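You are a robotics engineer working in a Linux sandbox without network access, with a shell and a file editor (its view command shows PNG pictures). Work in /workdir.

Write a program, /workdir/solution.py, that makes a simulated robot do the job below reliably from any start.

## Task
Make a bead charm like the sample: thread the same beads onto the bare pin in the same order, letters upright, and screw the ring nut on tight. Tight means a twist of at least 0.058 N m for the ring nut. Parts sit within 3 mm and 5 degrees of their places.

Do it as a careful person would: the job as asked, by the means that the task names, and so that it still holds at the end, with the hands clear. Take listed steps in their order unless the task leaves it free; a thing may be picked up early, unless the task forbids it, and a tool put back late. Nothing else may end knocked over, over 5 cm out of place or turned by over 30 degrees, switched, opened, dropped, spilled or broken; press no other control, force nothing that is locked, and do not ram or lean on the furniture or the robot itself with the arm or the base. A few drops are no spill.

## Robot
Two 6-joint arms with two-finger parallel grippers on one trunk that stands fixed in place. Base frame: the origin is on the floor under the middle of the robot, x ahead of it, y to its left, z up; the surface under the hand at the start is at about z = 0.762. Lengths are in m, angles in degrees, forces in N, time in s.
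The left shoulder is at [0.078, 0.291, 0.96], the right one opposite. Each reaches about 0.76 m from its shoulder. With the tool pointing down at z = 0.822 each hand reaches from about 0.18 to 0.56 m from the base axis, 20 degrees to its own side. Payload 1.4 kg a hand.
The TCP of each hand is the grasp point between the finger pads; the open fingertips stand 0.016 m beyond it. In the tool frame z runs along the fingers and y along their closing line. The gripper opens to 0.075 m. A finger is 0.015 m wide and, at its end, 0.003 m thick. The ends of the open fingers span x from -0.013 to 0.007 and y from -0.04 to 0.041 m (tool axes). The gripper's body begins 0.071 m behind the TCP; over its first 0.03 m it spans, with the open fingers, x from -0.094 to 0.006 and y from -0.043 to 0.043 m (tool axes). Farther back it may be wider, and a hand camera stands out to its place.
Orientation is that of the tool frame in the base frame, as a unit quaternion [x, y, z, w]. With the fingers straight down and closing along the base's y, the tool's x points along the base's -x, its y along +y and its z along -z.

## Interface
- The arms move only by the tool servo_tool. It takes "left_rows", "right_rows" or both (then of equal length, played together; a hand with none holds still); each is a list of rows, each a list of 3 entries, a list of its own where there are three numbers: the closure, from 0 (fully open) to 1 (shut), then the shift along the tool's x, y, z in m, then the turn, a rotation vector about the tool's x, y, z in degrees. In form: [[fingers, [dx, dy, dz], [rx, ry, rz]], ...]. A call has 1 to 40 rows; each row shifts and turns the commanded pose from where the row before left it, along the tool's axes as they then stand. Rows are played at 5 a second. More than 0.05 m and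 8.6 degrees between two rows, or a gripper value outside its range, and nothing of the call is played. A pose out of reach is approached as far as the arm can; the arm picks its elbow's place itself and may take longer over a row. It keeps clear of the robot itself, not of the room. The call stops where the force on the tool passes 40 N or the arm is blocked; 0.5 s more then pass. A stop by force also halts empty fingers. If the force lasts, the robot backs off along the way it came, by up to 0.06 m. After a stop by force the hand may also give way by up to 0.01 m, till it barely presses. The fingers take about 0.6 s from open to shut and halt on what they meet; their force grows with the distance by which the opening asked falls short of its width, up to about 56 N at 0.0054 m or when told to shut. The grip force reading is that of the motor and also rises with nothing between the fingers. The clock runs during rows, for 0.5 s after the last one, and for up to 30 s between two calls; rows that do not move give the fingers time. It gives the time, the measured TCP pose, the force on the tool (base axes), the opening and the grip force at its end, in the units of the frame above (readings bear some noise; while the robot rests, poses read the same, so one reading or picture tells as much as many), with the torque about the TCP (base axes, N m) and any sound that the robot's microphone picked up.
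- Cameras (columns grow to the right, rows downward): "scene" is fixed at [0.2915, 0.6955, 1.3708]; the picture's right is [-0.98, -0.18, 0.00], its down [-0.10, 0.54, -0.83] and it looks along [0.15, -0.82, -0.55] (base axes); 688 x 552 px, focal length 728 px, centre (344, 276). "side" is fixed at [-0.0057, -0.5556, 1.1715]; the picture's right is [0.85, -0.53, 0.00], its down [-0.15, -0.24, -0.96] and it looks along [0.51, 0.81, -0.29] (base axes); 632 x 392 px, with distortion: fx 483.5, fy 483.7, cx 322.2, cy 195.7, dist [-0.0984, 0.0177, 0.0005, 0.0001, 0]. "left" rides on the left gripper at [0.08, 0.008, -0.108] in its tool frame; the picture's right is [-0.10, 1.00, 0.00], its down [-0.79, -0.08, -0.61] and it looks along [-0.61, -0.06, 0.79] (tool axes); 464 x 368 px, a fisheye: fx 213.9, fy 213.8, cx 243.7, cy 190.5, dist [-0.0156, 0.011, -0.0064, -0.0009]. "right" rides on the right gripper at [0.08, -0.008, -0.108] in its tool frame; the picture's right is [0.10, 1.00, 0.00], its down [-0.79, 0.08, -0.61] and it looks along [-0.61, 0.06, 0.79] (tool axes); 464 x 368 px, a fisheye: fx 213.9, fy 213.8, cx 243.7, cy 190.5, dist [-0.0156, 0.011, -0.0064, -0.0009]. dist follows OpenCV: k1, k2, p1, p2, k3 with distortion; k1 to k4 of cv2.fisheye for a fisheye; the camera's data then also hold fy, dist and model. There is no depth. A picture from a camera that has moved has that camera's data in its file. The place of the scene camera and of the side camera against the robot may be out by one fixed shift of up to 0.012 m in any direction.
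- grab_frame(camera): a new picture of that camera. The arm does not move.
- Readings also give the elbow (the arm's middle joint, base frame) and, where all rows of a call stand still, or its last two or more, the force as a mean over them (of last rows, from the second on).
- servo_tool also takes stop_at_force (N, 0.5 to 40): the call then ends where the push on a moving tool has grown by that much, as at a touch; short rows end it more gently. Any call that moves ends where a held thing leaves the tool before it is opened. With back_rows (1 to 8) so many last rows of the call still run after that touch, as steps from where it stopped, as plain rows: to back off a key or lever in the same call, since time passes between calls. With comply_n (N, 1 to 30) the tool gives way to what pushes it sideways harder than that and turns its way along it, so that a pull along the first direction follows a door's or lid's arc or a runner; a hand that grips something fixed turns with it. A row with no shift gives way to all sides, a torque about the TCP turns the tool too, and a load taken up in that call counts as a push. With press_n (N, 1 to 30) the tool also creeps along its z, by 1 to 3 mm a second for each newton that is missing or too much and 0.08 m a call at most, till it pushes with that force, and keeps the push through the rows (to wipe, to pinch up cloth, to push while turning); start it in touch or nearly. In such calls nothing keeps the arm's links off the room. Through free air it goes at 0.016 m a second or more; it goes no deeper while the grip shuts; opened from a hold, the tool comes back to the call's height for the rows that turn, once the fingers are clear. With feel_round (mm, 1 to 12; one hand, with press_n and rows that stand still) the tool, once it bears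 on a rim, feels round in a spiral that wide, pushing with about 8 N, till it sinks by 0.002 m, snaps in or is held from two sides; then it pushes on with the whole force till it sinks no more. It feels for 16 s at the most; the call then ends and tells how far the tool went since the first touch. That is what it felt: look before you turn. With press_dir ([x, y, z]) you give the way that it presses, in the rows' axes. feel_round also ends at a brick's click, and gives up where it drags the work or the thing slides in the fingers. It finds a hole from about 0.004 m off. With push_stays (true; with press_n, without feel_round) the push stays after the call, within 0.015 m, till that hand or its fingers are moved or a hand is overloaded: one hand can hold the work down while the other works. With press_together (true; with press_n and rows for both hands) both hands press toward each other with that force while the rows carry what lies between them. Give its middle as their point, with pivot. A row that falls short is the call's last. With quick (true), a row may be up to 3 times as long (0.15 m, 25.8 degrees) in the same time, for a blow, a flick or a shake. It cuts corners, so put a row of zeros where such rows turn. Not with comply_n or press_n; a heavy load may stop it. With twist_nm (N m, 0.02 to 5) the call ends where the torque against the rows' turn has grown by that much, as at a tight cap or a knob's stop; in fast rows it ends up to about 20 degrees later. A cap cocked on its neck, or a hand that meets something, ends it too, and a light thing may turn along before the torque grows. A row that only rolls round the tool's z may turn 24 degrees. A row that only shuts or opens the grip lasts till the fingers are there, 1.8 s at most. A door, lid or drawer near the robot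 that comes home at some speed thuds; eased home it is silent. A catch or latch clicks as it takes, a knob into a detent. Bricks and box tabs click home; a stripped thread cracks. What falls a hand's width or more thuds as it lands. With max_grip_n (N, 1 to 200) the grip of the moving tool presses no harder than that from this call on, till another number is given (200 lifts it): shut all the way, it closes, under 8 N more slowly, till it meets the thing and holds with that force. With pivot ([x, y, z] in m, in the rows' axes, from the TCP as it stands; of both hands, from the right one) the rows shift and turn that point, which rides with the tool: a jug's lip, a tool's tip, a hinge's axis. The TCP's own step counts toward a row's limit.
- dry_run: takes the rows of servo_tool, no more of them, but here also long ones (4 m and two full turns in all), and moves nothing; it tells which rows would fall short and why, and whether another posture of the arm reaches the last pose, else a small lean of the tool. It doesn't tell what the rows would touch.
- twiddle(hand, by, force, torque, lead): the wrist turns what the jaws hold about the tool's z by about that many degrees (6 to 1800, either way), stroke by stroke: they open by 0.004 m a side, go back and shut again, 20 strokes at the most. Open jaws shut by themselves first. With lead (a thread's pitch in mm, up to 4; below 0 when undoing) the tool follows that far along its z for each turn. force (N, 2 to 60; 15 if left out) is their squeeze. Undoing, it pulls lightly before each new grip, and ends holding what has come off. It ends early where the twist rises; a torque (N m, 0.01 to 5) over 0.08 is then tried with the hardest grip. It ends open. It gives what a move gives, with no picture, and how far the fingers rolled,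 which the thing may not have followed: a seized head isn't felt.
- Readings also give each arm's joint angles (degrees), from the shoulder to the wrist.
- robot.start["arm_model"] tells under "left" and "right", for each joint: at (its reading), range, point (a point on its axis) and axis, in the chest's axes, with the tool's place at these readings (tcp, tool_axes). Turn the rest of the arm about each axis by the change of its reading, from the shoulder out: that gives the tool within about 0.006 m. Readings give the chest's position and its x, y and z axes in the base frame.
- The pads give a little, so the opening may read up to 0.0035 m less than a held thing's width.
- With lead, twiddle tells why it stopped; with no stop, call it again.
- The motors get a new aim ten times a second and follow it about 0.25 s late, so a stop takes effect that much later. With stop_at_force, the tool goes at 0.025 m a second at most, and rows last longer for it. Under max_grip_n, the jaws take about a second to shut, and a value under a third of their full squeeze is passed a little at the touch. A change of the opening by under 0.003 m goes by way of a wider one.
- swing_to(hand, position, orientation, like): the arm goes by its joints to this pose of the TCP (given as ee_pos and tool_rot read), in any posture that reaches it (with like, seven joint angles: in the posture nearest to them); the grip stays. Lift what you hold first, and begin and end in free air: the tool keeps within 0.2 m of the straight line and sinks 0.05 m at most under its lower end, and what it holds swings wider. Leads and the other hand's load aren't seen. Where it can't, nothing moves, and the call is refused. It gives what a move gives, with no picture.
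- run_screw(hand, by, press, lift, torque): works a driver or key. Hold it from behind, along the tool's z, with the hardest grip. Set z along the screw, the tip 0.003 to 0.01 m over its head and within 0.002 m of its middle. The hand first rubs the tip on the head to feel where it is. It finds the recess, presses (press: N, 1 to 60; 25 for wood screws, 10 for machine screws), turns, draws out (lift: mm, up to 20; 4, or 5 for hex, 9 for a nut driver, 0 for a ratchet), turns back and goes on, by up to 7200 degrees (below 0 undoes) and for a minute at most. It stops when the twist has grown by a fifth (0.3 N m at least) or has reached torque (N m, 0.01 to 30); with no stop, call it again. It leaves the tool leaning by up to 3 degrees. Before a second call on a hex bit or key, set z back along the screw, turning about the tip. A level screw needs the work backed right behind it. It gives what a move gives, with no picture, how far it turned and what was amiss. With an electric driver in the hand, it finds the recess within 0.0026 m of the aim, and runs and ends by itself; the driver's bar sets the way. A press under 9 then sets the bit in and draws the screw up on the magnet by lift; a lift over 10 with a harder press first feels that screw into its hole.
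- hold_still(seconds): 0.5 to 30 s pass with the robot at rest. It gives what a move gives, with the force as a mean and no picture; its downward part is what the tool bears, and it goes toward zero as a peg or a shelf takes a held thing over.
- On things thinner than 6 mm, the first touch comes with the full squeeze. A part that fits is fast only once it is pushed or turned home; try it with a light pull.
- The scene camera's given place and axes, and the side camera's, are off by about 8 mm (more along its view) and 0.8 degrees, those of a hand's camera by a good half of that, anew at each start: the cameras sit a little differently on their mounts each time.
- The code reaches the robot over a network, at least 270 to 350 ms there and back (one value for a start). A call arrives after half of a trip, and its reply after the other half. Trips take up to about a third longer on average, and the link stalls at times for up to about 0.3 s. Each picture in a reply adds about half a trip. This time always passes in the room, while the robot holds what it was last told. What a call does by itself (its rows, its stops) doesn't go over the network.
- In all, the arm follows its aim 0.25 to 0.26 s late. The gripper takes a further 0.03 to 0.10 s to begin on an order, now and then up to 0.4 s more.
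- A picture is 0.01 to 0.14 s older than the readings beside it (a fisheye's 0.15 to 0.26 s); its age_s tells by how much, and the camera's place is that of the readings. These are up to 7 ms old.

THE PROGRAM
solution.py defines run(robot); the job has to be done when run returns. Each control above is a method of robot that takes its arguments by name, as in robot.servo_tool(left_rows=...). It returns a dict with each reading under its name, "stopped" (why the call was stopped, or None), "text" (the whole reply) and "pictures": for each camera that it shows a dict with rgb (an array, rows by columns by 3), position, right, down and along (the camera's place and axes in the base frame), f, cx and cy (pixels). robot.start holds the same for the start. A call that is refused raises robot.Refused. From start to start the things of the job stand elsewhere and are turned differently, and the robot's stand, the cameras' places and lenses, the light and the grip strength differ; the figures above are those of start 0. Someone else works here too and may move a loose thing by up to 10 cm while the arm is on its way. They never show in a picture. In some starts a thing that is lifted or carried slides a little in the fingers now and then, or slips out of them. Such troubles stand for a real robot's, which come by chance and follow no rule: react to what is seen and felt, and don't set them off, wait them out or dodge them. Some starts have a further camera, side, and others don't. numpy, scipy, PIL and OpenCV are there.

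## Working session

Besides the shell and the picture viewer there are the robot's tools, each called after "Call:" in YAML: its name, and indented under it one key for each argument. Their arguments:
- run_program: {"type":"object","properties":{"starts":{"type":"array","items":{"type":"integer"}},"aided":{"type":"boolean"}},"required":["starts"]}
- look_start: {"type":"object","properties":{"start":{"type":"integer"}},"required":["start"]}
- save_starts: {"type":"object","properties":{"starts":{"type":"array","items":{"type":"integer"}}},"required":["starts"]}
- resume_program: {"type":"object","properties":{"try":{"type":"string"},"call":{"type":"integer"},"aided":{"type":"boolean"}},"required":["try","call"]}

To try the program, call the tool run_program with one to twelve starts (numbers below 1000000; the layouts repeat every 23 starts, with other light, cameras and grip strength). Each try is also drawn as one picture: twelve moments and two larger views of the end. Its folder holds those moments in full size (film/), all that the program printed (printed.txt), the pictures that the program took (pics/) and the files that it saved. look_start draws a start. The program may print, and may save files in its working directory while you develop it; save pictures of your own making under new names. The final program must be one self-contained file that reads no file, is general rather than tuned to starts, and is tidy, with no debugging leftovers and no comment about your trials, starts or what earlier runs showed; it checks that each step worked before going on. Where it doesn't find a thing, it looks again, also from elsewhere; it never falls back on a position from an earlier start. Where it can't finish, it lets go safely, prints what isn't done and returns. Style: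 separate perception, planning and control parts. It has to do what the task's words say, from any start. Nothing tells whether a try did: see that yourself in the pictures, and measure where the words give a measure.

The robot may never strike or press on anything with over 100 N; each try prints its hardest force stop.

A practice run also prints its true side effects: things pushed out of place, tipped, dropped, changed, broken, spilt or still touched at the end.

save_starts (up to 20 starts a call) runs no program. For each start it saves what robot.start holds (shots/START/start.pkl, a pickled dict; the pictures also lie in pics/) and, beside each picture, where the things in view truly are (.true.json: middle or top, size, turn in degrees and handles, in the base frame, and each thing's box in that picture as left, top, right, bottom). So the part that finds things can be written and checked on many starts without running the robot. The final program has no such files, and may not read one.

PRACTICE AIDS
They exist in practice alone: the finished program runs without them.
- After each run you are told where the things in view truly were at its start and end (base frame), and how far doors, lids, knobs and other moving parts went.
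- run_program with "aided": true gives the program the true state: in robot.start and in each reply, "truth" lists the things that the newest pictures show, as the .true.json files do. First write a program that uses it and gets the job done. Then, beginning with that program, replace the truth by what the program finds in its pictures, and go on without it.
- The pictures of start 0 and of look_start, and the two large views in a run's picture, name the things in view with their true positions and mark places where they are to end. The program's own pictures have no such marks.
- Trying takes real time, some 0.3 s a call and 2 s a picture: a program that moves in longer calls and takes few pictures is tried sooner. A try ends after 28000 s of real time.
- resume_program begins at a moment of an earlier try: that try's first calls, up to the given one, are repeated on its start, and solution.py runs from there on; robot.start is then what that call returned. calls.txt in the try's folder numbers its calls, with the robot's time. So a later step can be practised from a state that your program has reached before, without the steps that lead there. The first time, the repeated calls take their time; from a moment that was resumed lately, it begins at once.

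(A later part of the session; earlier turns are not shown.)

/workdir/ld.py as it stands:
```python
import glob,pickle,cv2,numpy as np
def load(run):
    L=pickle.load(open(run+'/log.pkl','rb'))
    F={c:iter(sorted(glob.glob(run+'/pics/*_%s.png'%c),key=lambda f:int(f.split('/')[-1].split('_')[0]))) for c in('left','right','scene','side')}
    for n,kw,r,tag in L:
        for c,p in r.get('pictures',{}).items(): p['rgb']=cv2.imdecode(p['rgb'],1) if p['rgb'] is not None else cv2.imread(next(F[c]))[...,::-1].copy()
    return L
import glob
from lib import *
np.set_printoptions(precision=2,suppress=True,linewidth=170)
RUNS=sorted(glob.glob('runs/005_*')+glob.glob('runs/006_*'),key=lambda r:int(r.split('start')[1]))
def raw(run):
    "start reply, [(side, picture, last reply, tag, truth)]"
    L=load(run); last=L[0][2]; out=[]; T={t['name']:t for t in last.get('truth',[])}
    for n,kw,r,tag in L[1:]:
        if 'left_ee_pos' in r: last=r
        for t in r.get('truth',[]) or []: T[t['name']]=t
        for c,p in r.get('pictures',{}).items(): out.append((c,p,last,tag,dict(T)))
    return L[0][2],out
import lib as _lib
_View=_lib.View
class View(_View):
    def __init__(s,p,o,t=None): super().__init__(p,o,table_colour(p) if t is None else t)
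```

```bash
cd /workdir; cmp solution.py sol_v7.py && echo same; wc -l solution.py; cat src/60_job.py
```

```text
same
2560 solution.py
# ======================================================================================
# The job
# ======================================================================================

class Unfinished(Exception):
    """The job can't be finished."""


class Job:
    # For the left hand: x, y, azimuth, lean and finger opening; the varied openings serve to calibrate the camera
    SURVEY = [(0.30, 0.28, -10, 10, 75 * MM), (0.30, 0.10, -20, 14, 30 * MM), (0.42, 0.08, -5, 35, 75 * MM),
              (0.38, 0.15, 30, 32, 10 * MM), (0.46, 0.30, -5, 35, 50 * MM), (0.44, 0.28, -65, 35, 75 * MM)]
    WIDE_SURVEY = [(0.28, 0.20, -50, 10, FULL_OPENING), (0.36, 0.05, -40, 20, FULL_OPENING), (0.50, 0.10, -10, 25, FULL_OPENING),
                   (0.42, 0.20, 50, 20, FULL_OPENING), (0.42, 0.38, 20, 20, FULL_OPENING), (0.30, 0.36, 60, 15, FULL_OPENING)]
    ATTEMPTS, PECKS, JOGS, STROKES = 10, 10, 9, 80
    CARRY_GRIP, TWIST_GRIP = 25, 12

    def __init__(self, robot):
        self.robot, self.scene = robot, Scene()
        self.hands = [Hand(robot, side, self.scene.gauge) for side in SIDES]
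        self.arms = [hand.model for hand in self.hands]
        self.last_seen, self.tried_grasps, self.used_spots = {}, [], []
        self.order, self.is_tight = None, False

    def do(self):
        self.survey()
        for kind in self.order:
            self.add(kind)
            self.scene.stack.append(kind)
        self.tighten(self.add(RING_NUT))
        self.check_charm()

    # ---- Getting about

    def hand_of(self, arm):
        return self.hands[self.arms.index(arm)]

    def other(self, hand):
        return self.hands[hand is self.hands[0]]

    def obstacles(self):
        """All that stands in the way just now."""
        return Obstacles(self.scene, postures={hand.model: hand.joints for hand in self.hands})

    def travel(self, hand, joints):
        route = [joints]
        if self.scene.clutter is not None:
            opening = max(hand.opening, FULL_OPENING * (1 - hand.closure))
            route = plan_route(hand.model, self.obstacles(), hand.joints, joints, opening, hand.load.ball if hand.load else None)
        self.heed(hand.travel(route))
        if norm(hand.pose.p - hand.model.hand(joints).p) > 30 * MM:
            raise Setback("the arm was held back")

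    @staticmethod
    def heed(stopped):
        if stopped:
            raise Setback(stopped)

    def park(self, hand):
        joints = resting_joints(hand.model)
        if np.abs(hand.joints - joints).max() > 6:
            self.travel(hand, joints)

    def go(self, hand, pose):
        """Take a hand to a pose, with the other hand out of the way."""
        self.park(self.other(hand))
        self.travel(hand, hand.model.joints(pose))

    def look(self, hand):
        shot = hand.shoot()
        self.scene.take_in([shot])
        hand.play = shot.play
        return shot

    # ---- Looking round

    def sweep(self, hand, stations):
        shots, side = [], SIDES[hand.side]
        for x, y, azimuth, lean, opening in stations:
            hand.aim_fingers(opening)
            self.go(hand, Pose(np.array([x, side * y, CRUISE_Z]), tool_frame(side * azimuth, lean)))
            shots.append(hand.shoot())
        return shots

    def look_at(self, point, slope, count):
        """Shots of a point from several sides."""
        shots = []
        for arm, pose in islice(plan_views(self.arms, Obstacles(self.scene), point, slope), count):
            hand = self.hand_of(arm)
            hand.aim_fingers(FULL_OPENING)
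            with suppress(Setback):
                self.go(hand, pose)
                shots.append(self.look(hand))
        return shots

    def survey(self):
        """Calibrate the cameras, find the pin and the parts, and read the sample."""
        scene, shots = self.scene, []
        for hand in self.hands:
            if hand.pose.p[2] < CRUISE_Z - 30 * MM:
                self.heed(hand.move(Pose(np.r_[hand.pose.p[:2], CRUISE_Z], tool_frame(hand.joints[0], 32))))
        for hand in self.hands:
            own = self.sweep(hand, self.SURVEY)
            hand.model.mount = fit_mount([shot.view for shot in own], hand.model.mount)
            for shot in own:
                shot.refresh()
            shots += own
        if not scene.survey(shots):
            shots += [shot for hand in self.hands for shot in self.sweep(hand, self.WIDE_SURVEY)]
            if not scene.survey(shots):
                raise Unfinished("the bare pin wasn't found")
        order, evidence = read_stack([shot.view for shot in shots], scene.sample)
        if evidence < 0.1 or len(set(order)) < len(order):
            shots += self.look_at(scene.sample + STACK_LENGTH / 2 * UP, 25, 3)
            scene.sample = find_sample([shot.view for shot in shots])
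            order, evidence = read_stack([shot.view for shot in shots], scene.sample)
        if evidence < -0.4:
            raise Unfinished("the sample couldn't be read")
        self.order = order

    def seek(self, kind, shots):
        self.scene.take_in(shots)
        self.scene.discover(shots, 2)
        if not self.scene.find(kind):
            self.scene.discover(shots, 1, [HUES[kind.colour]])

    def locate(self, kind):
        """A part on the table; if none is known, it is sought where it last was, and then everywhere."""
        known, last = self.scene.find(kind), self.last_seen.get(kind)
        if last is not None and not (known and (known.belief > 0.5 or norm(known.mark.place - last) < 30 * MM)):
            self.seek(kind, self.look_at(last, 55, 3))
        for stations in (self.SURVEY, self.WIDE_SURVEY):
            if not self.scene.find(kind):
                self.seek(kind, [shot for hand in self.hands for shot in self.sweep(hand, stations)])
        if not self.scene.find(kind):
            raise Unfinished(f"the {kind} wasn't found")
        return self.scene.find(kind)

    # ---- Picking up and putting down

    def confirm(self, thing):
        """Look from a safe distance whether a doubtful thing is what it seems."""
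        kind = thing.kind
        for shot in self.look_at(thing.mark.place, 55, 1):
            self.scene.inspect(shot, thing)
        return thing is self.scene.find(kind)

    def approach(self, kind):
        """Bring a hand over a part, and make sure there of what it is and how it lies."""
        scene, grasp = self.scene, None
        for _ in range(self.ATTEMPTS):
            thing = self.locate(kind)
            self.last_seen[kind] = thing.mark.place
            grasp = grasp or plan_grasp(self.arms, scene, thing, None, self.tried_grasps)
            if thing.belief < 0.6 and grasp.cost > 50 and not self.confirm(thing):
                grasp = None
                continue
            hand = self.hand_of(grasp.arm)
            hand.aim_fingers(grasp.opening)
            self.tried_grasps.append(grasp)
            self.go(hand, grasp.pose.shifted(LOOK_HEIGHT * UP))
            shot = self.look(hand)
            scene.inspect(shot, thing)
            if thing is not scene.find(kind):
                scene.discover([shot], 1, [thing.hue])
                grasp = None
                continue
            hand.play = shot.play
            planned = self.tried_grasps.pop()
            grasp = plan_grasp(self.arms, scene, thing, planned, self.tried_grasps)
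            if planned.likeness(grasp.arm, grasp.pose) > 0.2:
                self.tried_grasps.append(grasp)
                return hand, thing, grasp
        raise Setback(f"no steady view of the {kind}")

    def follow_up(self, hand, thing):
        shot = self.look(hand)
        shows = self.scene.follow_up(shot, thing)
        hand.play = shot.play
        return shows

    def pick(self, kind):
        hand, thing, grasp = self.approach(kind)
        hand.aim_fingers(grasp.opening)
        self.heed(hand.move(grasp.pose.shifted(NEAR_HEIGHT * UP), speed=0.5))
        hand.nudge(np.zeros(3), grasp.pose.p + NEAR_HEIGHT * UP, 1.5 * MM, 3 * MM)
        if not self.follow_up(hand, thing) and sight_costs(hand.model, Obstacles(self.scene, thing), hand.pose[None], thing.pose.p) < 2:
            raise Setback(f"the {kind} is no longer between the fingers")
        grasp = grasp.brought_to(thing)
        self.heed(hand.move(grasp.pose.shifted(2 * MM * UP), speed=0.2))
        hand.nudge(np.zeros(3), grasp.pose.p + MM * UP, 1.5 * MM, 2 * MM)
        self.follow_up(hand, thing)
        grasp = grasp.brought_to(thing)
        hand.nudge(np.zeros(3), grasp.pose.p, 1.2 * MM, 1.0 * MM)
        if hand.bears_down and hand.pose.p[2] - grasp.pose.p[2] > (1 + len(self.tried_grasps)) * MM:
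            raise Setback(f"the fingers can't get down to the {kind}")
        hand.ease_off()
        hand.set_fingers(0, rows=6, max_grip_n=self.CARRY_GRIP)
        hand.load = Load(kind, gripped(kind.shape, hand.pose.inverse() @ thing.pose), grasp)
        self.scene.things.remove(thing)
        self.check_load(hand)
        self.heed(hand.move(hand.pose.shifted(50 * MM * UP), speed=0.5))
        self.check_load(hand, doubt_turn=True)
        self.tried_grasps.clear()
        return hand

    def check_load(self, hand, doubt_turn=False):
        """See how the load sits in the fingers now; gives the shot."""
        if not hand.holds:
            raise Setback(f"the {hand.load.kind} isn't held as it should be")
        load, shot = hand.load, hand.shoot()
        if load.grasp.is_square:
            load.inside = right_way_up(load.kind.shape, see_held(shot, load.kind, load.inside, doubt_turn))
        return shot

    def let_go(self, hand):
        """Open the fingers and lift them clear."""
        hand.set_fingers(max(hand.load.grasp.opening, hand.opening + 8 * MM))
        hand.load = None
        hand.move(hand.pose.shifted(40 * MM * UP), speed=0.5)

    def set_down(self, hand):
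        load, scene = hand.load, self.scene
        pose = plan_set_down(hand.model, scene, load.kind.shape, load.inside, hand.pose.p, self.used_spots)
        self.used_spots.append(pose.apply(load.inside.p))
        self.go(hand, pose.shifted(LOOK_HEIGHT * UP))
        self.look(hand)
        self.heed(hand.move(pose.shifted(4 * MM * UP), speed=0.3))
        hand.nudge(np.zeros(3), pose.p, 5 * MM, MM)
        scene.note_put_down(load.kind, hand.pose @ load.inside)
        self.let_go(hand)

    def recover(self):
        """Get the hands empty and clear after a setback."""
        for hand in self.hands:
            if hand.load:
                self.last_seen[hand.load.kind] = np.r_[hand.pose.p[:2], Scene.BEAD_Z]
            if hand.load and hand.opening > 2 * MM and hand.pose.p[2] > TABLE_Z + 35 * MM:
                hand.move(hand.pose.shifted(30 * MM * UP), speed=0.3)
                with suppress(Setback):
                    self.set_down(hand)
            if hand.load:
                self.let_go(hand)
            elif hand.pose.p[2] < CRUISE_Z - 60 * MM:
                hand.move(hand.pose.shifted(30 * MM * UP), speed=0.5)

    # ---- Threading

    def add(self, kind):
        """Get one more part onto the pin; gives the hand that did it."""
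        was_at_pin, visits, self.used_spots = None, 0, []
        for _ in range(self.ATTEMPTS):
            try:
                if was_at_pin and self.is_on_pin(was_at_pin, kind):
                    return was_at_pin
                was_at_pin, hand = None, self.pick(kind)
                if not self.can_thread(hand):
                    self.set_down(hand)
                    continue
                self.go(hand, self.plan_threading(hand)[0].shifted(45 * MM * UP))
                self.check_load(hand)
                was_at_pin, visits = hand, visits + 1
                watch = self.post_watch(hand, visits - 1)
                self.thread(hand, watch)
                if kind is RING_NUT:
                    self.start_nut(hand)
                    return hand
                if self.drop_bead(hand, watch):
                    return hand
            except Setback:
                if was_at_pin and was_at_pin.load and was_at_pin.holds:
                    was_at_pin = None
                self.recover()
        raise Unfinished(f"the {kind} couldn't be put on the pin")

    def plan_threading(self, hand):
        scene, load = self.scene, hand.load
        return plan_threading(hand.model, Obstacles(scene, scene.tip), scene.tip.place, load.kind.shape, load.inside)

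    def can_thread(self, hand):
        return hand.load.grasp.is_square and self.plan_threading(hand)[1] < REGRASP_COST + 8

    def post_watch(self, hand, skip):
        """Put the other hand where its camera sees the pin's tip from aside, passing over so many of the best places."""
        scene, watcher = self.scene, self.other(hand)
        watcher.aim_fingers(FULL_OPENING)
        poses = plan_watching(watcher.model, self.obstacles(), scene.tip.place, azimuth_of(hand.pose), scene.sample)
        for pose in islice(poses, skip, skip + 4):
            self.travel(watcher, watcher.model.joints(pose))
            view = self.look(watcher).view
            tip = scene.see_tip(view, scene.tip.place, 7 * MM)
            if tip is not None:
                return Watch(view, tip, scene.tip.place, scene.is_full, knows_height=scene.is_full)
        raise Setback("the pin's tip doesn't show from aside")

    def settle_on_pin(self, hand, shot, reach):
        """Correct a hand's pose by where its shot shows the pin's tip; tells whether it does."""
        shows = self.scene.sight_tip(shot, reach)
        self.scene.gauge.adjust([shot], (20, 8, 4))
        hand.play = shot.play
        return shows

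    def hover(self, hand, watch):
        """Hold the load upright a little over the pin's tip, where both cameras see both, and take aim."""
        scene, load, azimuth = self.scene, hand.load, azimuth_of(hand.pose)
        for _ in range(4):
            if not self.can_thread(hand):
                raise Setback(f"the {load.kind} has turned in the fingers")
            self.heed(hand.move(hover_pose(load, scene.tip.place + 16 * MM * UP, azimuth), speed=0.6))
            shot = self.check_load(hand)
            scene.take_in([shot])
            if not self.settle_on_pin(hand, shot, 9 * MM) or hand.pose.apply(load.foot)[2] < PIN_TIP_Z + 11 * MM:
                continue
            watch.aim = scene.tip.place
            self.measure(hand, watch, shot)
            shot.sight(scene.tip, shot.view.pose.inverse().apply(watch.aim), 0.3 * MM, 0.7 * MM)
            scene.gauge.adjust([shot], (20, 8, 4))
            hand.play, watch.aim = shot.play, scene.tip.place
            if angle_between(hand.pose.R @ load.inside.axis, UP) < 4:
                return
        raise Setback("no clear view of the pin's tip")

    def measure(self, hand, watch, shot=None):
        """Where the load's foot is against the pin's tip."""
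        load, shot = hand.load, shot or self.check_load(hand)
        tip = self.scene.see_tip(shot.view, watch.aim, 5 * MM)
        load.inside = watch.measure(self.other(hand).shoot().view, shot, watch.aim if tip is None else tip, load.kind, load.inside)
        foot = hand.pose.apply(load.foot)
        watch.has_caught = load.kind is RING_NUT and self.scene.has_caught(shot.view, foot)
        return foot - watch.aim

    def line_up(self, hand, watch, offset, slack):
        """Bring the load's foot to an offset from the pin's tip; gives the offset reached."""
        for leniency in (1, 1.3, 1.6, 2):
            hand.nudge(hand.load.foot, watch.aim + offset, 0.8 * slack, 2 * MM)
            gap = self.measure(hand, watch)
            if norm((gap - offset)[:2]) < leniency * slack or watch.has_caught:
                break
        return gap

    def thread(self, hand, watch):
        """Set the load down on the pin's tip, a little elsewhere each time, until the pin goes into its hole."""
        shape = hand.load.kind.shape
        search = HoleSearch(shape)
        begun, enough, home = -MM * np.array((0.8, 2.2, 3.2) if shape is NUT else (2.5, 6, 9))
        self.hover(hand, watch)
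        for _ in range(self.PECKS):
            above = self.line_up(hand, watch, search.best() + 5 * MM * UP, 0.55 * search.catch)
            aim = watch.aim
            hand.rise(-above[2] - 8 * MM)
            gap = self.measure(hand, watch)
            if gap[2] > home and (gap[2] < begun or watch.has_caught):
                hand.rise(-gap[2] - THREAD_LENGTH - MM)
                gap = self.measure(hand, watch)
            if gap[2] < enough and min(norm(gap[:2]), norm((gap + watch.aim - aim)[:2])) < 4 * MM:
                return
            search.missed(above)
            hand.rise(6 * MM - gap[2])
            if angle_between(hand.pose.R @ hand.load.inside.axis, UP) > 8 or norm(gap[:2]) > 4 * MM:
                self.hover(hand, watch)
        raise Setback("the pin doesn't go into the hole")

    def jog(self, hand, width, count):
        """Free a bead from the shoulder below the pin's thread: tap it from both sides, or take it and let it fall anew.

        Gives False if the fingers find no bead there.
        """
        middle, opening, is_there = hand.pose, hand.opening, True
        if count % 2:
            hand.set_fingers(0, rows=5, max_grip_n=self.TWIST_GRIP)
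            is_there = hand.opening > width / 2
            if is_there:
                hand.move(middle.shifted(MM * (3 * UP + 3 * level(azimuth_of(middle) + 90 * (count - 1)))), speed=0.1)
            hand.set_fingers(opening)
            hand.move(middle, speed=0.1)
        else:
            hand.set_fingers(width + 3 * MM, rows=2)
            for side in (1, -1, 0):
                hand.move(middle.shifted(side * (4.5 + count / 3) * MM * middle.R[:, 1]), speed=0.1)
            hand.set_fingers(opening, rows=2)
        return is_there

    def drop_bead(self, hand, watch):
        """Let a threaded bead slide down the pin; tells whether it is seen to have done so."""
        kind, place, may_hang = hand.load.kind, self.scene.stack_top, True
        convincing = stack_evidence([watch.backdrop], kind, place) + 0.45
        hand.set_fingers(hand.load.grasp.opening)
        for count in range(self.JOGS + 1):
            is_down = stack_evidence([self.other(hand).shoot().view], kind, place) > convincing
            if is_down or count == self.JOGS:
                break
            if count > 1 and not (may_hang and stack_evidence([hand.shoot().view], kind, watch.aim - THREAD_LENGTH * UP) > -0.3):
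                break
            may_hang = self.jog(hand, kind.shape.width, count)
        self.last_seen[kind] = np.r_[watch.aim[:2], Scene.BEAD_Z]
        self.let_go(hand)
        return is_down

    def is_on_pin(self, hand, kind):
        """Look whether a part that has left the hand now sits on top of the stack."""
        scene = self.scene
        azimuth = heading(scene.tip.place - hand.linkage.base)
        self.go(hand, Pose(scene.tip.place + 40 * MM * UP - 55 * MM * level(azimuth), tool_frame(azimuth, 22)))
        shot = self.look(hand)
        if kind is RING_NUT:
            scene.nut_height = NUT_SET_Z
            if scene.see_nut(shot, np.arange(0, 180, 20)) is None:
                scene.nut_height = None
            return bool(scene.nut_height)
        return (stack_evidence([shot.view], kind, scene.stack_top) > 0.1
                or stack_evidence([shot.view for shot in self.look_at(scene.stack_top, 30, 2)], kind, scene.stack_top) > 0)

    # ---- The nut

    def ring(self):
        return np.r_[self.scene.tip.place[:2], self.scene.nut_height] + RING_MIDDLE

    def twist(self, hand, by, speed, torque):
        """Turn the hand clockwise about the pin, bearing down so that the pin stays home; gives why it stopped early, or None."""
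        angles = np.linspace(0, by, 30)[1:]
        drops = THREAD_PITCH * angles / 360 + 1.5 * MM * np.minimum(angles / 30, 1)
        poses = Pose(self.ring() - np.outer(drops, UP), turn(UP, -angles)) @ hand.pose.shifted(-self.ring())
        return hand.follow(hand.model.joints(poses), speed=speed, twist_nm=torque)

    def start_nut(self, hand):
        """Turn the nut onto the thread as far as the wrist goes before letting go of it."""
        self.scene.nut_height = NUT_SET_Z
        with suppress(Setback):
            self.park(self.other(hand))
        lean = lean_against(hand.load.inside.axis)
        _, low, _ = plan_strokes(hand.model, Obstacles(self.scene, self.scene.tip), self.ring(), (lean,))
        self.twist(hand, np.clip(azimuth_of(hand.pose) - low, 15, 45), 0.5, 0.15)
        hand.set_fingers(STROKE_OPENING)
        hand.load = None

    def face_ring(self, hand, lean, azimuth, guess, is_sure):
        """Swing the open hand round the nut and look; gives the azimuth of the ring's plane, which a sure guess may tell."""
        hand.follow(hand.model.joints(stroke_pose(self.ring(), lean, np.linspace(azimuth_of(hand.pose), azimuth, 30))))
        shot = self.look(hand)
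        self.settle_on_pin(hand, shot, 5 * MM)
        if is_sure and self.scene.see_nut(shot, np.array([guess])) is not None:
            return guess
        ring = self.scene.see_nut(shot, guess + np.arange(0, 180, 15))
        return guess if ring is None else ring

    def stroke(self, hand, lean, low, is_wary):
        """Take the ring and turn it.

        Gives whether the fingers found it, by how much they turned, whether the twist stopped them, and whether it stayed flat between them.
        """
        hand.nudge(np.zeros(3), stroke_pose(self.ring(), lean, azimuth_of(hand.pose)).p, 1.2 * MM, 1.5 * MM, 10)
        hand.set_fingers(0, rows=5, max_grip_n=self.TWIST_GRIP)
        is_found, start = hand.opening > 2 * MM, azimuth_of(hand.pose)
        stopped = self.twist(hand, min(start - low, 40), 0.25, 0.2) if is_wary else self.twist(hand, start - low, 0.6, 0.15)
        is_flat = is_found and 2 * MM < hand.opening < 5.8 * MM
        hand.set_fingers(STROKE_OPENING, rows=3)
        return is_found, start - azimuth_of(hand.pose), "torque" in (stopped or ""), is_flat

    def nut_is_down(self, screwed):
        """Whether the nut is seen on the beads or, having turned by so many degrees, has run too far to be cross-threaded."""
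        gap = self.scene.nut_height + NUT.foot[2] - self.scene.stack_top[2]
        return min(gap, NUT_ENTRY - THREAD_PITCH * screwed / 360) < 2.5 * MM

    def tighten(self, hand):
        """Turn the nut stroke by stroke, until it sits on the beads and twice stands up to the twist."""
        self.park(self.other(hand))
        lean, low, high = plan_strokes(hand.model, Obstacles(self.scene, self.scene.tip), self.ring())
        ring = self.face_ring(hand, lean, (low + high) / 2, azimuth_of(hand.pose), False)
        screwed = wary = refusals = misses = 0
        for _ in range(self.STROKES):
            start = stroke_start(ring, low, high, wary > 0)
            if abs(azimuth_of(hand.pose) - start) > 8:
                ring = self.face_ring(hand, lean, start, ring, True)
                continue
            is_found, turned, was_stopped, is_flat = self.stroke(hand, lean, low, wary > 0)
            before, ring = ring, self.face_ring(hand, lean, high, azimuth_of(hand.pose), is_flat)
            advance = (before - ring + 30) % 180 - 30
            balked = was_stopped or wrap(advance - turned, 180) < -25
            screwed += turned * is_flat
            refusals = refusals + 1 if is_found and wary and balked and advance < 25 else 0
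            wary, misses = 3 if balked else max(wary - 1, 0), 0 if is_found else misses + 1
            self.is_tight = refusals >= 2 and self.nut_is_down(screwed)
            if self.is_tight or misses > 2 or refusals > 5:
                break
        hand.rise(50 * MM)
        if not self.is_tight:
            raise Unfinished("the nut didn't come tight")

    # ---- The end

    def check_charm(self):
        foot = np.r_[self.scene.tip.place[:2], PIN_FOOT_Z]
        made, _ = read_stack([shot.view for shot in self.look_at(foot + STACK_LENGTH / 2 * UP, 25, 2)], foot)
        if made != self.order:
            raise Unfinished("the charm doesn't look like the sample: " + ", ".join(map(str, made)))

    def clear_hands(self):
        for hand in self.hands:
            try:
                self.park(hand)
            except Setback as setback:
                print(f"The {hand.side} hand stopped short of its resting place: {setback}")

    def undone(self):
        if self.order is None:
            return ["the whole charm"]
        steps = [f"put on the {kind}" for kind in self.order[len(self.scene.stack):] + [RING_NUT] * (not self.scene.nut_height)]
        return steps + ["tighten the nut"] * (not self.is_tight)


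def run(robot):
    job = Job(robot)
    try:
        job.do()
        print("The charm is made and its nut is tight.")
    except (Unfinished, Setback, ValueError, robot.Refused) as trouble:
        job.recover()
        print(f"Stopped: {trouble}. Not done: {'; '.join(job.undone()) or 'the final check'}.")
    job.clear_hands()
```

```bash
cd /workdir; cat fin.py; ls runs | tail -30
```

```text
import sys, glob, json, os
import numpy as np, cv2
batch = sys.argv[1]
tiles=[]
for d in sorted(glob.glob(f'runs/{batch}_start*')):
    fs = sorted(glob.glob(d+'/pics/*.png'), key=lambda f:int(os.path.basename(f).split('_')[0]))[-2:]
    for f in fs:
        im = cv2.imread(f)
        hsv=cv2.cvtColor(im,cv2.COLOR_BGR2HSV)
        m=((hsv[...,0]>120)&(hsv[...,0]<150)&(hsv[...,1]>90)&(hsv[...,2]>35)).astype(np.uint8)
        m[:, :205]=0; m[:,290:]=0; m[:140]=0; m[215:]=0
        n,l,st,c=cv2.connectedComponentsWithStats(m)
        k=1+np.argmax(st[1:,4]); x=int(c[k][0]); y=int(c[k][1])
        cr=im[y-110:y+56,x-24:x+24][::-1,::-1]
        cr=cv2.resize(cr,None,fx=2.9,fy=2.9,interpolation=cv2.INTER_CUBIC).astype(float)
        cr=np.clip(cr*(150/cr.mean()),0,255).astype(np.uint8)
        cv2.putText(cr,d[-4:],(3,14),0,.5,(0,0,0),1)
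        tiles.append(cr)
while len(tiles)%12: tiles.append(np.zeros_like(tiles[0]))
cv2.imwrite(f'fin_{batch}.png',np.vstack([np.hstack(tiles[i:i+12]) for i in range(0,len(tiles),12)]))
036_start2015
036_start2016
036_start2017
036_start2018
036_start2019
036_start2020
036_start2021
036_start2022
036_start2023
036_start2024
037_start2002
037_start2004
037_start2012
037_start2014
037_start2018
037_start2022
037_start2023
038_start2018
039_start2027
039_start2036
039_start2037
039_start2038
039_start2039
039_start2040
039_start2041
039_start2042
039_start2043
039_start2044
039_start2045
039_start2046
```

```bash
cd /workdir; cat > fin2.py <<'E'
import sys, glob, os
import numpy as np, cv2
batch = sys.argv[1]
tiles=[]
for d in sorted(glob.glob(f'runs/{batch}_start*')):
    fs = sorted(glob.glob(d+'/pics/*.png'), key=lambda f:int(os.path.basename(f).split('_')[0]))[-2:]
    for f in fs:
        im = cv2.imread(f)
        hsv=cv2.cvtColor(im,cv2.COLOR_BGR2HSV)
        m=((hsv[...,0]>120)&(hsv[...,0]<150)&(hsv[...,1]>90)&(hsv[...,2]>35)).astype(np.uint8)
        m[:, :205]=0; m[:,290:]=0; m[:140]=0; m[215:]=0
        n,l,st,c=cv2.connectedComponentsWithStats(m)
        if n>1:
            k=1+np.argmax(st[1:,4]); x=int(c[k][0]); y=int(c[k][1])
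        else: x,y=244,180
        cr=im[y-110:y+56,x-24:x+24][::-1,::-1]
        cr=cv2.resize(cr,None,fx=2.9,fy=2.9,interpolation=cv2.INTER_CUBIC).astype(float)
        cr=np.clip(cr*(150/cr.mean()),0,255).astype(np.uint8)
        cv2.putText(cr,d[-4:],(3,14),0,.5,(0,0,0),1)
        tiles.append(cr)
while len(tiles)%12: tiles.append(np.zeros_like(tiles[0]))
cv2.imwrite(f'fin_{batch}.png',np.vstack([np.hstack(tiles[i:i+12]) for i in range(0,len(tiles),12)]))
E
python3 fin2.py 039; ls runs/039_start2040; cat runs/039_start2040/printed.txt | tail -20; tail -60 runs/039_start2040/calls.txt | cut -c1-200
```

```text
calls.txt
film
film.png
pics
printed.txt
solution.py
Stopped: the nut didn't come tight. Not done: tighten the nut.
443 668.6 s grab_frame
444 669.8 s grab_frame
445 671.6 s servo_tool
446 672.7 s servo_tool
447 673.7 s servo_tool
448 674.8 s servo_tool
449 675.8 s servo_tool
450 676.9 s servo_tool
451 677.9 s servo_tool
452 678.2 s grab_frame
453 679.1 s grab_frame
454 680.9 s servo_tool
455 682.0 s servo_tool
456 683.0 s servo_tool
457 684.0 s servo_tool
458 685.1 s servo_tool
459 686.4 s servo_tool
460 687.5 s servo_tool
461 687.8 s grab_frame
462 688.7 s grab_frame
463 690.5 s servo_tool
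464 691.5 s servo_tool
465 692.6 s servo_tool
466 693.6 s servo_tool
467 694.7 s servo_tool
468 695.8 s servo_tool
469 696.9 s servo_tool
470 697.3 s grab_frame
471 698.1 s grab_frame
472 700.2 s servo_tool
473 700.5 s grab_frame
474 701.3 s grab_frame
475 706.8 s servo_tool
476 711.0 s servo_tool
477 712.8 s servo_tool
478 715.3 s servo_tool
479 715.6 s grab_frame
480 720.8 s servo_tool
481 721.2 s grab_frame
482 724.5 s servo_tool
483 725.5 s servo_tool
484 729.5 s servo_tool
485 740.8 s servo_tool
486 742.8 s servo_tool
487 748.1 s servo_tool
488 748.4 s grab_frame
489 751.2 s servo_tool
490 755.2 s servo_tool
491 767.7 s servo_tool
492 769.4 s servo_tool
493 774.7 s servo_tool
494 775.0 s grab_frame
495 778.1 s servo_tool
496 782.1 s servo_tool
497 792.2 s servo_tool
498 794.1 s servo_tool
499 799.3 s servo_tool
500 799.7 s grab_frame
501 803.0 s servo_tool
502 807.9 s servo_tool
```

View /workdir/fin_039.png

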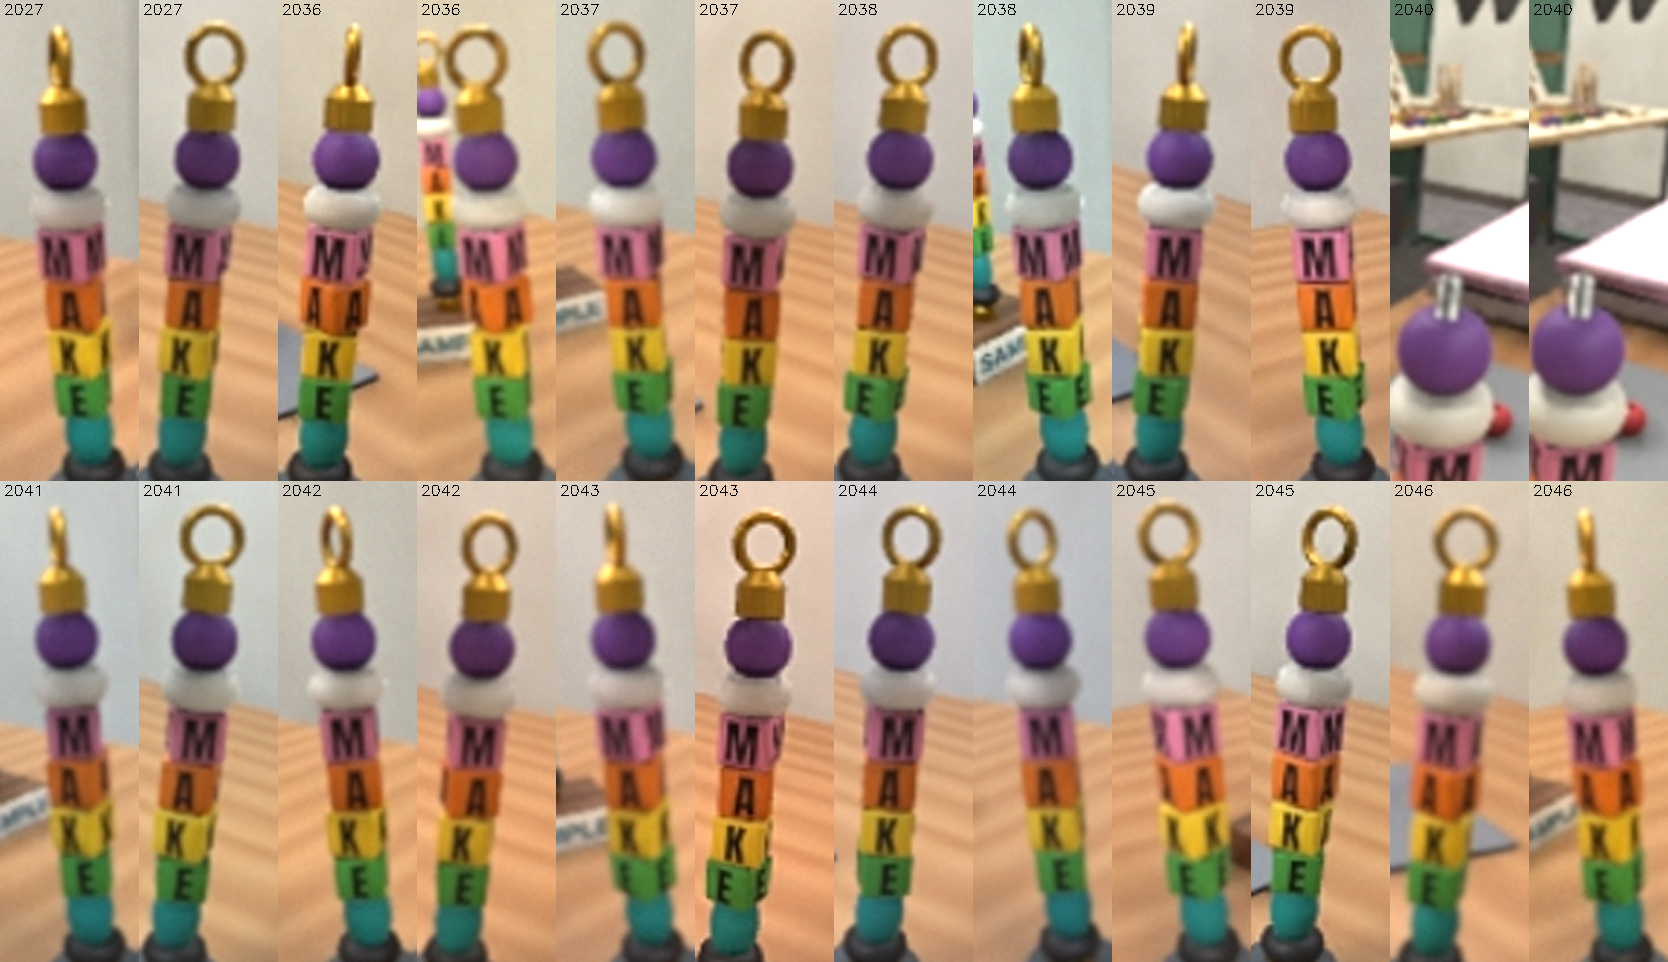

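```bash
cd /workdir; ls src; grep -n "def see_held" -A62 src/*.py | cut -d- -f3- | cut -c1-190; grep -n "def see_nut" -A28 src/*.py | cut -d- -f3- | cut -c1-190; grep -n "def has_caught" -A22 src/*.py | cut -d- -f3- | cut -c1-190
```

```text
00_head.py
10_known.py
12_arm.py
20_view.py
24_match.py
30_gauge.py
32_chart.py
40_plan.py
50_control.py
60_job.py
src/24_match.py:308:def see_held(shot, kind, inside, doubt_turn=False):
    """The pose in the tool's axes of a held part that was last at `inside` and may have slid along the pads."""
    shape, view, reach, closing = kind.shape, shot.view, 8 * MM, shot.hand.R[:, 1]
    last = shot.hand @ inside.shifted(-inside.apply(shape.handle)[1] * EY)
    patch = Patch(view, last.p, shape.radius + reach, HUES[kind.colour], 17 * MM, view.clear)

    def fit(pose):
        centred = pose.shifted(closing * (closing @ (last.p - pose.p)))
        return patch.refine(kind, centred, np.where(np.abs(closing @ pose.R) > 0.7, 0.4, 2) * MM, 0, pose)

    draft = fit(patch.scan(kind, last, (MM, reach)))
    patch.tighten(draft)
    match = fit(draft.pose)
    if doubt_turn and kind.letter:
        other = min((fit(Pose(match.pose.p, match.pose.R @ R)) for R in lookalike_turns(shape)), key=by_cost)
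        match = other if other.cost < 0.8 * match.cost - 3 else match
    if match.gain < 0.45:
        return inside
    handle = on_sight_line(shot.view, match.pose.apply(shape.handle), last.apply(shape.handle), np.array([1, 1, 2.5]))
    return shot.hand.inverse() @ Pose(handle - match.pose.R @ shape.handle, match.pose.R)


@dataclass(eq=False)
class Watch:
    """A resting camera's picture of the pin alone, where it shows the tip, and where the tip is for the working hand."""
    backdrop: View
    tip: np.ndarray
    aim: np.ndarray
    is_full: bool
    knows_height: bool
    has_caught: bool = False

    def _tip_in(self, view):
        """Where the tip shows in a later view: the resting arm creeps, and the pin gives way when it is touched."""
        sideways, half = unit(np.cross(UP, self.tip - view.pose.p)), 13 if self.is_full else 5
        points = self.tip + MM * (np.arange(-half, half + 0.1, 0.5)[:, None, None] * sideways - np.arange(3, 25)[:, None] * UP)
        shifts = np.arange(-5, 5.01, 0.1)
        before = sample(self.backdrop.rgb, self.backdrop.project(points))
        changes = np.log((sample(view.rgb, view.project(points + MM * shifts[:, None, None, None] * sideways)) + 20) / (before + 20))
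        changes -= np.median(changes, axis=1, keepdims=True)
        costs = np.log1p(np.sum(changes ** 2, axis=-1) / 0.1 ** 2).mean((1, 2)) + (shifts / 16) ** 2
        return self.tip + MM * shifts[np.argmin(costs)] * sideways

    def measure(self, view, shot, seen_tip, kind, inside):
        """Renew the aim from this camera's view and from the working hand's shot; gives the load's pose in that hand."""
        view.pose = self.backdrop.pose @ self.backdrop.as_read.inverse() @ view.as_read
        hand = shot.hand.shifted(self.tip - self.aim)
        patch = GripPatch(view, self.backdrop, hand.apply(inside.p), kind, shot.view.opening)
        load, inside = patch.fit(hand, inside, unit((inside.p - shot.arm.mount.p) * (1, 0, 1)), 11 * MM)
        middle = shot.hand.apply(inside.p)
        (right, down), (own_right, own_down) = picture_axes(view, self.tip), picture_axes(shot.view, self.aim)
        watched, seen = load.p - self._tip_in(view), middle - seen_tip
        right, own_right = (unit(np.cross(UP, np.cross(*axes))) for axes in ((right, down), (own_right, own_down)))
        third, height = (down, down @ watched) if self.knows_height else (own_down, own_down @ seen)
        gap = np.linalg.solve([right, own_right, third], [right @ watched, own_right @ seen, height])
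        if not self.knows_height:
            self.tip, self.knows_height = self.tip + watched - gap, True
        self.aim = middle - gap
        return inside


def find_pin_tip(view, expected, reach, headroom=5 * MM):
    """Where the pin ends, near an expected point, and how clearly (0 to 1) its two edges show.
src/32_chart.py:344:    def see_nut(self, shot, azimuths):
        """The azimuth, near one of some, of the ring of the nut on the pin, or None if it doesn't show; its height is noted."""
        middle = np.r_[self.tip.place[:2], self.nut_height]
        match = track(shot.view, RING_NUT, Pose(middle, turn(UP, azimuths[0])), 4 * MM, 6, turn(UP, azimuths - azimuths[0]))
        if match.belief < 0.25:
            return None
        self.nut_height += 0.6 * (on_sight_line(shot.view, match.pose.p, middle, np.array([1, 1, 10]))[2] - self.nut_height)
        return heading(match.pose.R[:, 0])


src/32_chart.py:338:    def has_caught(self, view, foot):
        """Whether the top bead is as close under the nut's foot as it is once the nut has caught the thread."""
        expected = foot + NUT_ENTRY * UP
        tip = self.see_tip(view, expected, 3 * MM)
        return tip is not None and tip[2] > expected[2] - 1.9 * MM

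    def see_nut(self, shot, azimuths):
        """The azimuth, near one of some, of the ring of the nut on the pin, or None if it doesn't show; its height is noted."""
        middle = np.r_[self.tip.place[:2], self.nut_height]
        match = track(shot.view, RING_NUT, Pose(middle, turn(UP, azimuths[0])), 4 * MM, 6, turn(UP, azimuths - azimuths[0]))
        if match.belief < 0.25:
            return None
        self.nut_height += 0.6 * (on_sight_line(shot.view, match.pose.p, middle, np.array([1, 1, 10]))[2] - self.nut_height)
        return heading(match.pose.R[:, 0])
```

```bash
cd /workdir; cat rp.py; cat ed.py; grep -n "class Watch" -A70 src/*.py | cut -d- -f3- | cut -c1-190; ls runs/039_start2040/pics/*.png | sed 's/.*\///' | sort -n | tail -32 | tr '\n' ' '
```

```text
"replay a run's log through lib until a hook raises Stop"
import sys,numpy as np,lib
from lib import *
from ld import load
np.set_printoptions(precision=1,suppress=True,linewidth=190)
class Stop(BaseException): pass
def replay(run):
    L=load(run)
    class R:
        start=L[0][2]; Refused=ValueError
        def __init__(s): s.i=0
        def nxt(s,name):
            s.i+=1
            if s.i>=len(L) or L[s.i][0]!=name: print('diverged at',s.i); raise Stop
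            return L[s.i][2]
        def servo_tool(s,**k): return s.nxt('servo_tool')
        def grab_frame(s,**k): return s.nxt('grab_frame')
    job=Job(R())
    try: job.do()
    except Stop: pass
    return job
def _p(path): return path if '/' in path else '/workdir/src/'+path+('' if path.endswith('.py') else '.py')
def sub(path, a, b, n=1):
    path=_p(path); s=open(path).read(); assert s.count(a)>=1, (path,a); open(path,'w').write(s.replace(a,b) if n==0 else s.replace(a,b,n))
def between(path, a, b, new):
    path=_p(path); s=open(path).read(); i=s.index(a); j=s.index(b,i) if b else len(s); open(path,'w').write(s[:i]+new+s[j:])
src/24_match.py:331:class Watch:
    """A resting camera's picture of the pin alone, where it shows the tip, and where the tip is for the working hand."""
    backdrop: View
    tip: np.ndarray
    aim: np.ndarray
    is_full: bool
    knows_height: bool
    has_caught: bool = False

    def _tip_in(self, view):
        """Where the tip shows in a later view: the resting arm creeps, and the pin gives way when it is touched."""
        sideways, half = unit(np.cross(UP, self.tip - view.pose.p)), 13 if self.is_full else 5
        points = self.tip + MM * (np.arange(-half, half + 0.1, 0.5)[:, None, None] * sideways - np.arange(3, 25)[:, None] * UP)
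        shifts = np.arange(-5, 5.01, 0.1)
        before = sample(self.backdrop.rgb, self.backdrop.project(points))
        changes = np.log((sample(view.rgb, view.project(points + MM * shifts[:, None, None, None] * sideways)) + 20) / (before + 20))
        changes -= np.median(changes, axis=1, keepdims=True)
        costs = np.log1p(np.sum(changes ** 2, axis=-1) / 0.1 ** 2).mean((1, 2)) + (shifts / 16) ** 2
        return self.tip + MM * shifts[np.argmin(costs)] * sideways

    def measure(self, view, shot, seen_tip, kind, inside):
        """Renew the aim from this camera's view and from the working hand's shot; gives the load's pose in that hand."""
        view.pose = self.backdrop.pose @ self.backdrop.as_read.inverse() @ view.as_read
        hand = shot.hand.shifted(self.tip - self.aim)
        patch = GripPatch(view, self.backdrop, hand.apply(inside.p), kind, shot.view.opening)
        load, inside = patch.fit(hand, inside, unit((inside.p - shot.arm.mount.p) * (1, 0, 1)), 11 * MM)
        middle = shot.hand.apply(inside.p)
        (right, down), (own_right, own_down) = picture_axes(view, self.tip), picture_axes(shot.view, self.aim)
        watched, seen = load.p - self._tip_in(view), middle - seen_tip
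        right, own_right = (unit(np.cross(UP, np.cross(*axes))) for axes in ((right, down), (own_right, own_down)))
        third, height = (down, down @ watched) if self.knows_height else (own_down, own_down @ seen)
        gap = np.linalg.solve([right, own_right, third], [right @ watched, own_right @ seen, height])
        if not self.knows_height:
            self.tip, self.knows_height = self.tip + watched - gap, True
        self.aim = middle - gap
        return inside


def find_pin_tip(view, expected, reach, headroom=5 * MM):
    """Where the pin ends, near an expected point, and how clearly (0 to 1) its two edges show.

    The picture is resampled in the upright plane through the point, so that the pin is an upright band.
    """
    cell, length = 0.25 * MM, 26 * MM
    if norm(expected - view.pose.p) > 0.35 or unit(view.pose.p - expected)[2] > 0.85:
        return expected, 0.0
    sideways = unit(np.cross(UP, expected - view.pose.p))
    xs, zs = np.arange(-reach - 5 * MM, reach + 5 * MM, cell), np.arange(-reach - length, reach + headroom, cell)
    points = expected + xs[:, None] * sideways + zs[:, None, None] * UP
    pixels = view.project(points)
    strip = np.log(sample(view.rgb, pixels) + 20)
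    pixel = 1 / view.scale(expected) / cell
    across, upward = (np.linalg.norm(ndimage.gaussian_filter(strip, (0.7 * pixel, 0.4 * pixel, 0), order=order), axis=-1) * pixel
                      for order in ((0, 1, 0), (1, 0, 0)))
    across, upward = (view.is_clear(pixels) * slope / (slope + 0.08) for slope in (across, upward))
    half = round(PIN_RADIUS / cell)

    def aside(image, cells):
        return np.roll(image, cells, axis=1), np.roll(image, -cells, axis=1)

    band = np.minimum(*aside(across, half)) - 0.5 * np.minimum(*aside(across, half + round(2.5 * pixel)))
    end = ndimage.uniform_filter1d(upward, half, axis=1) - np.minimum(*aside(upward, 2 * half))
    sums = np.cumsum(band, axis=0)

    def mean_below(distance):
        return (sums - np.roll(sums, round(distance / cell), axis=0)) * cell / distance

    score = mean_below(length) + 0.6 * mean_below(4 * MM) - 0.6 * mean_below(-headroom) + 0.3 * end
    off = np.hypot(xs, zs[:, None]) / reach
    odds = np.exp((score - 0.1 * off ** 2) / 0.15) * (off < 1)
    best = np.unravel_index(np.argmax(odds), odds.shape)
447_right.png 449_left.png 450_right.png 452_left.png 453_right.png 455_left.png 456_right.png 458_left.png 459_right.png 461_right.png 467_right.png 470_right.png 473_right.png 479_right.png 481_right.png 483_right.png 486_left.png 488_right.png 489_left.png 497_right.png 498_left.png 506_right.png 507_left.png 515_right.png 516_left.png 518_right.png 519_left.png 525_right.png 527_right.png 535_right.png 541_right.png 548_right.png 
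```

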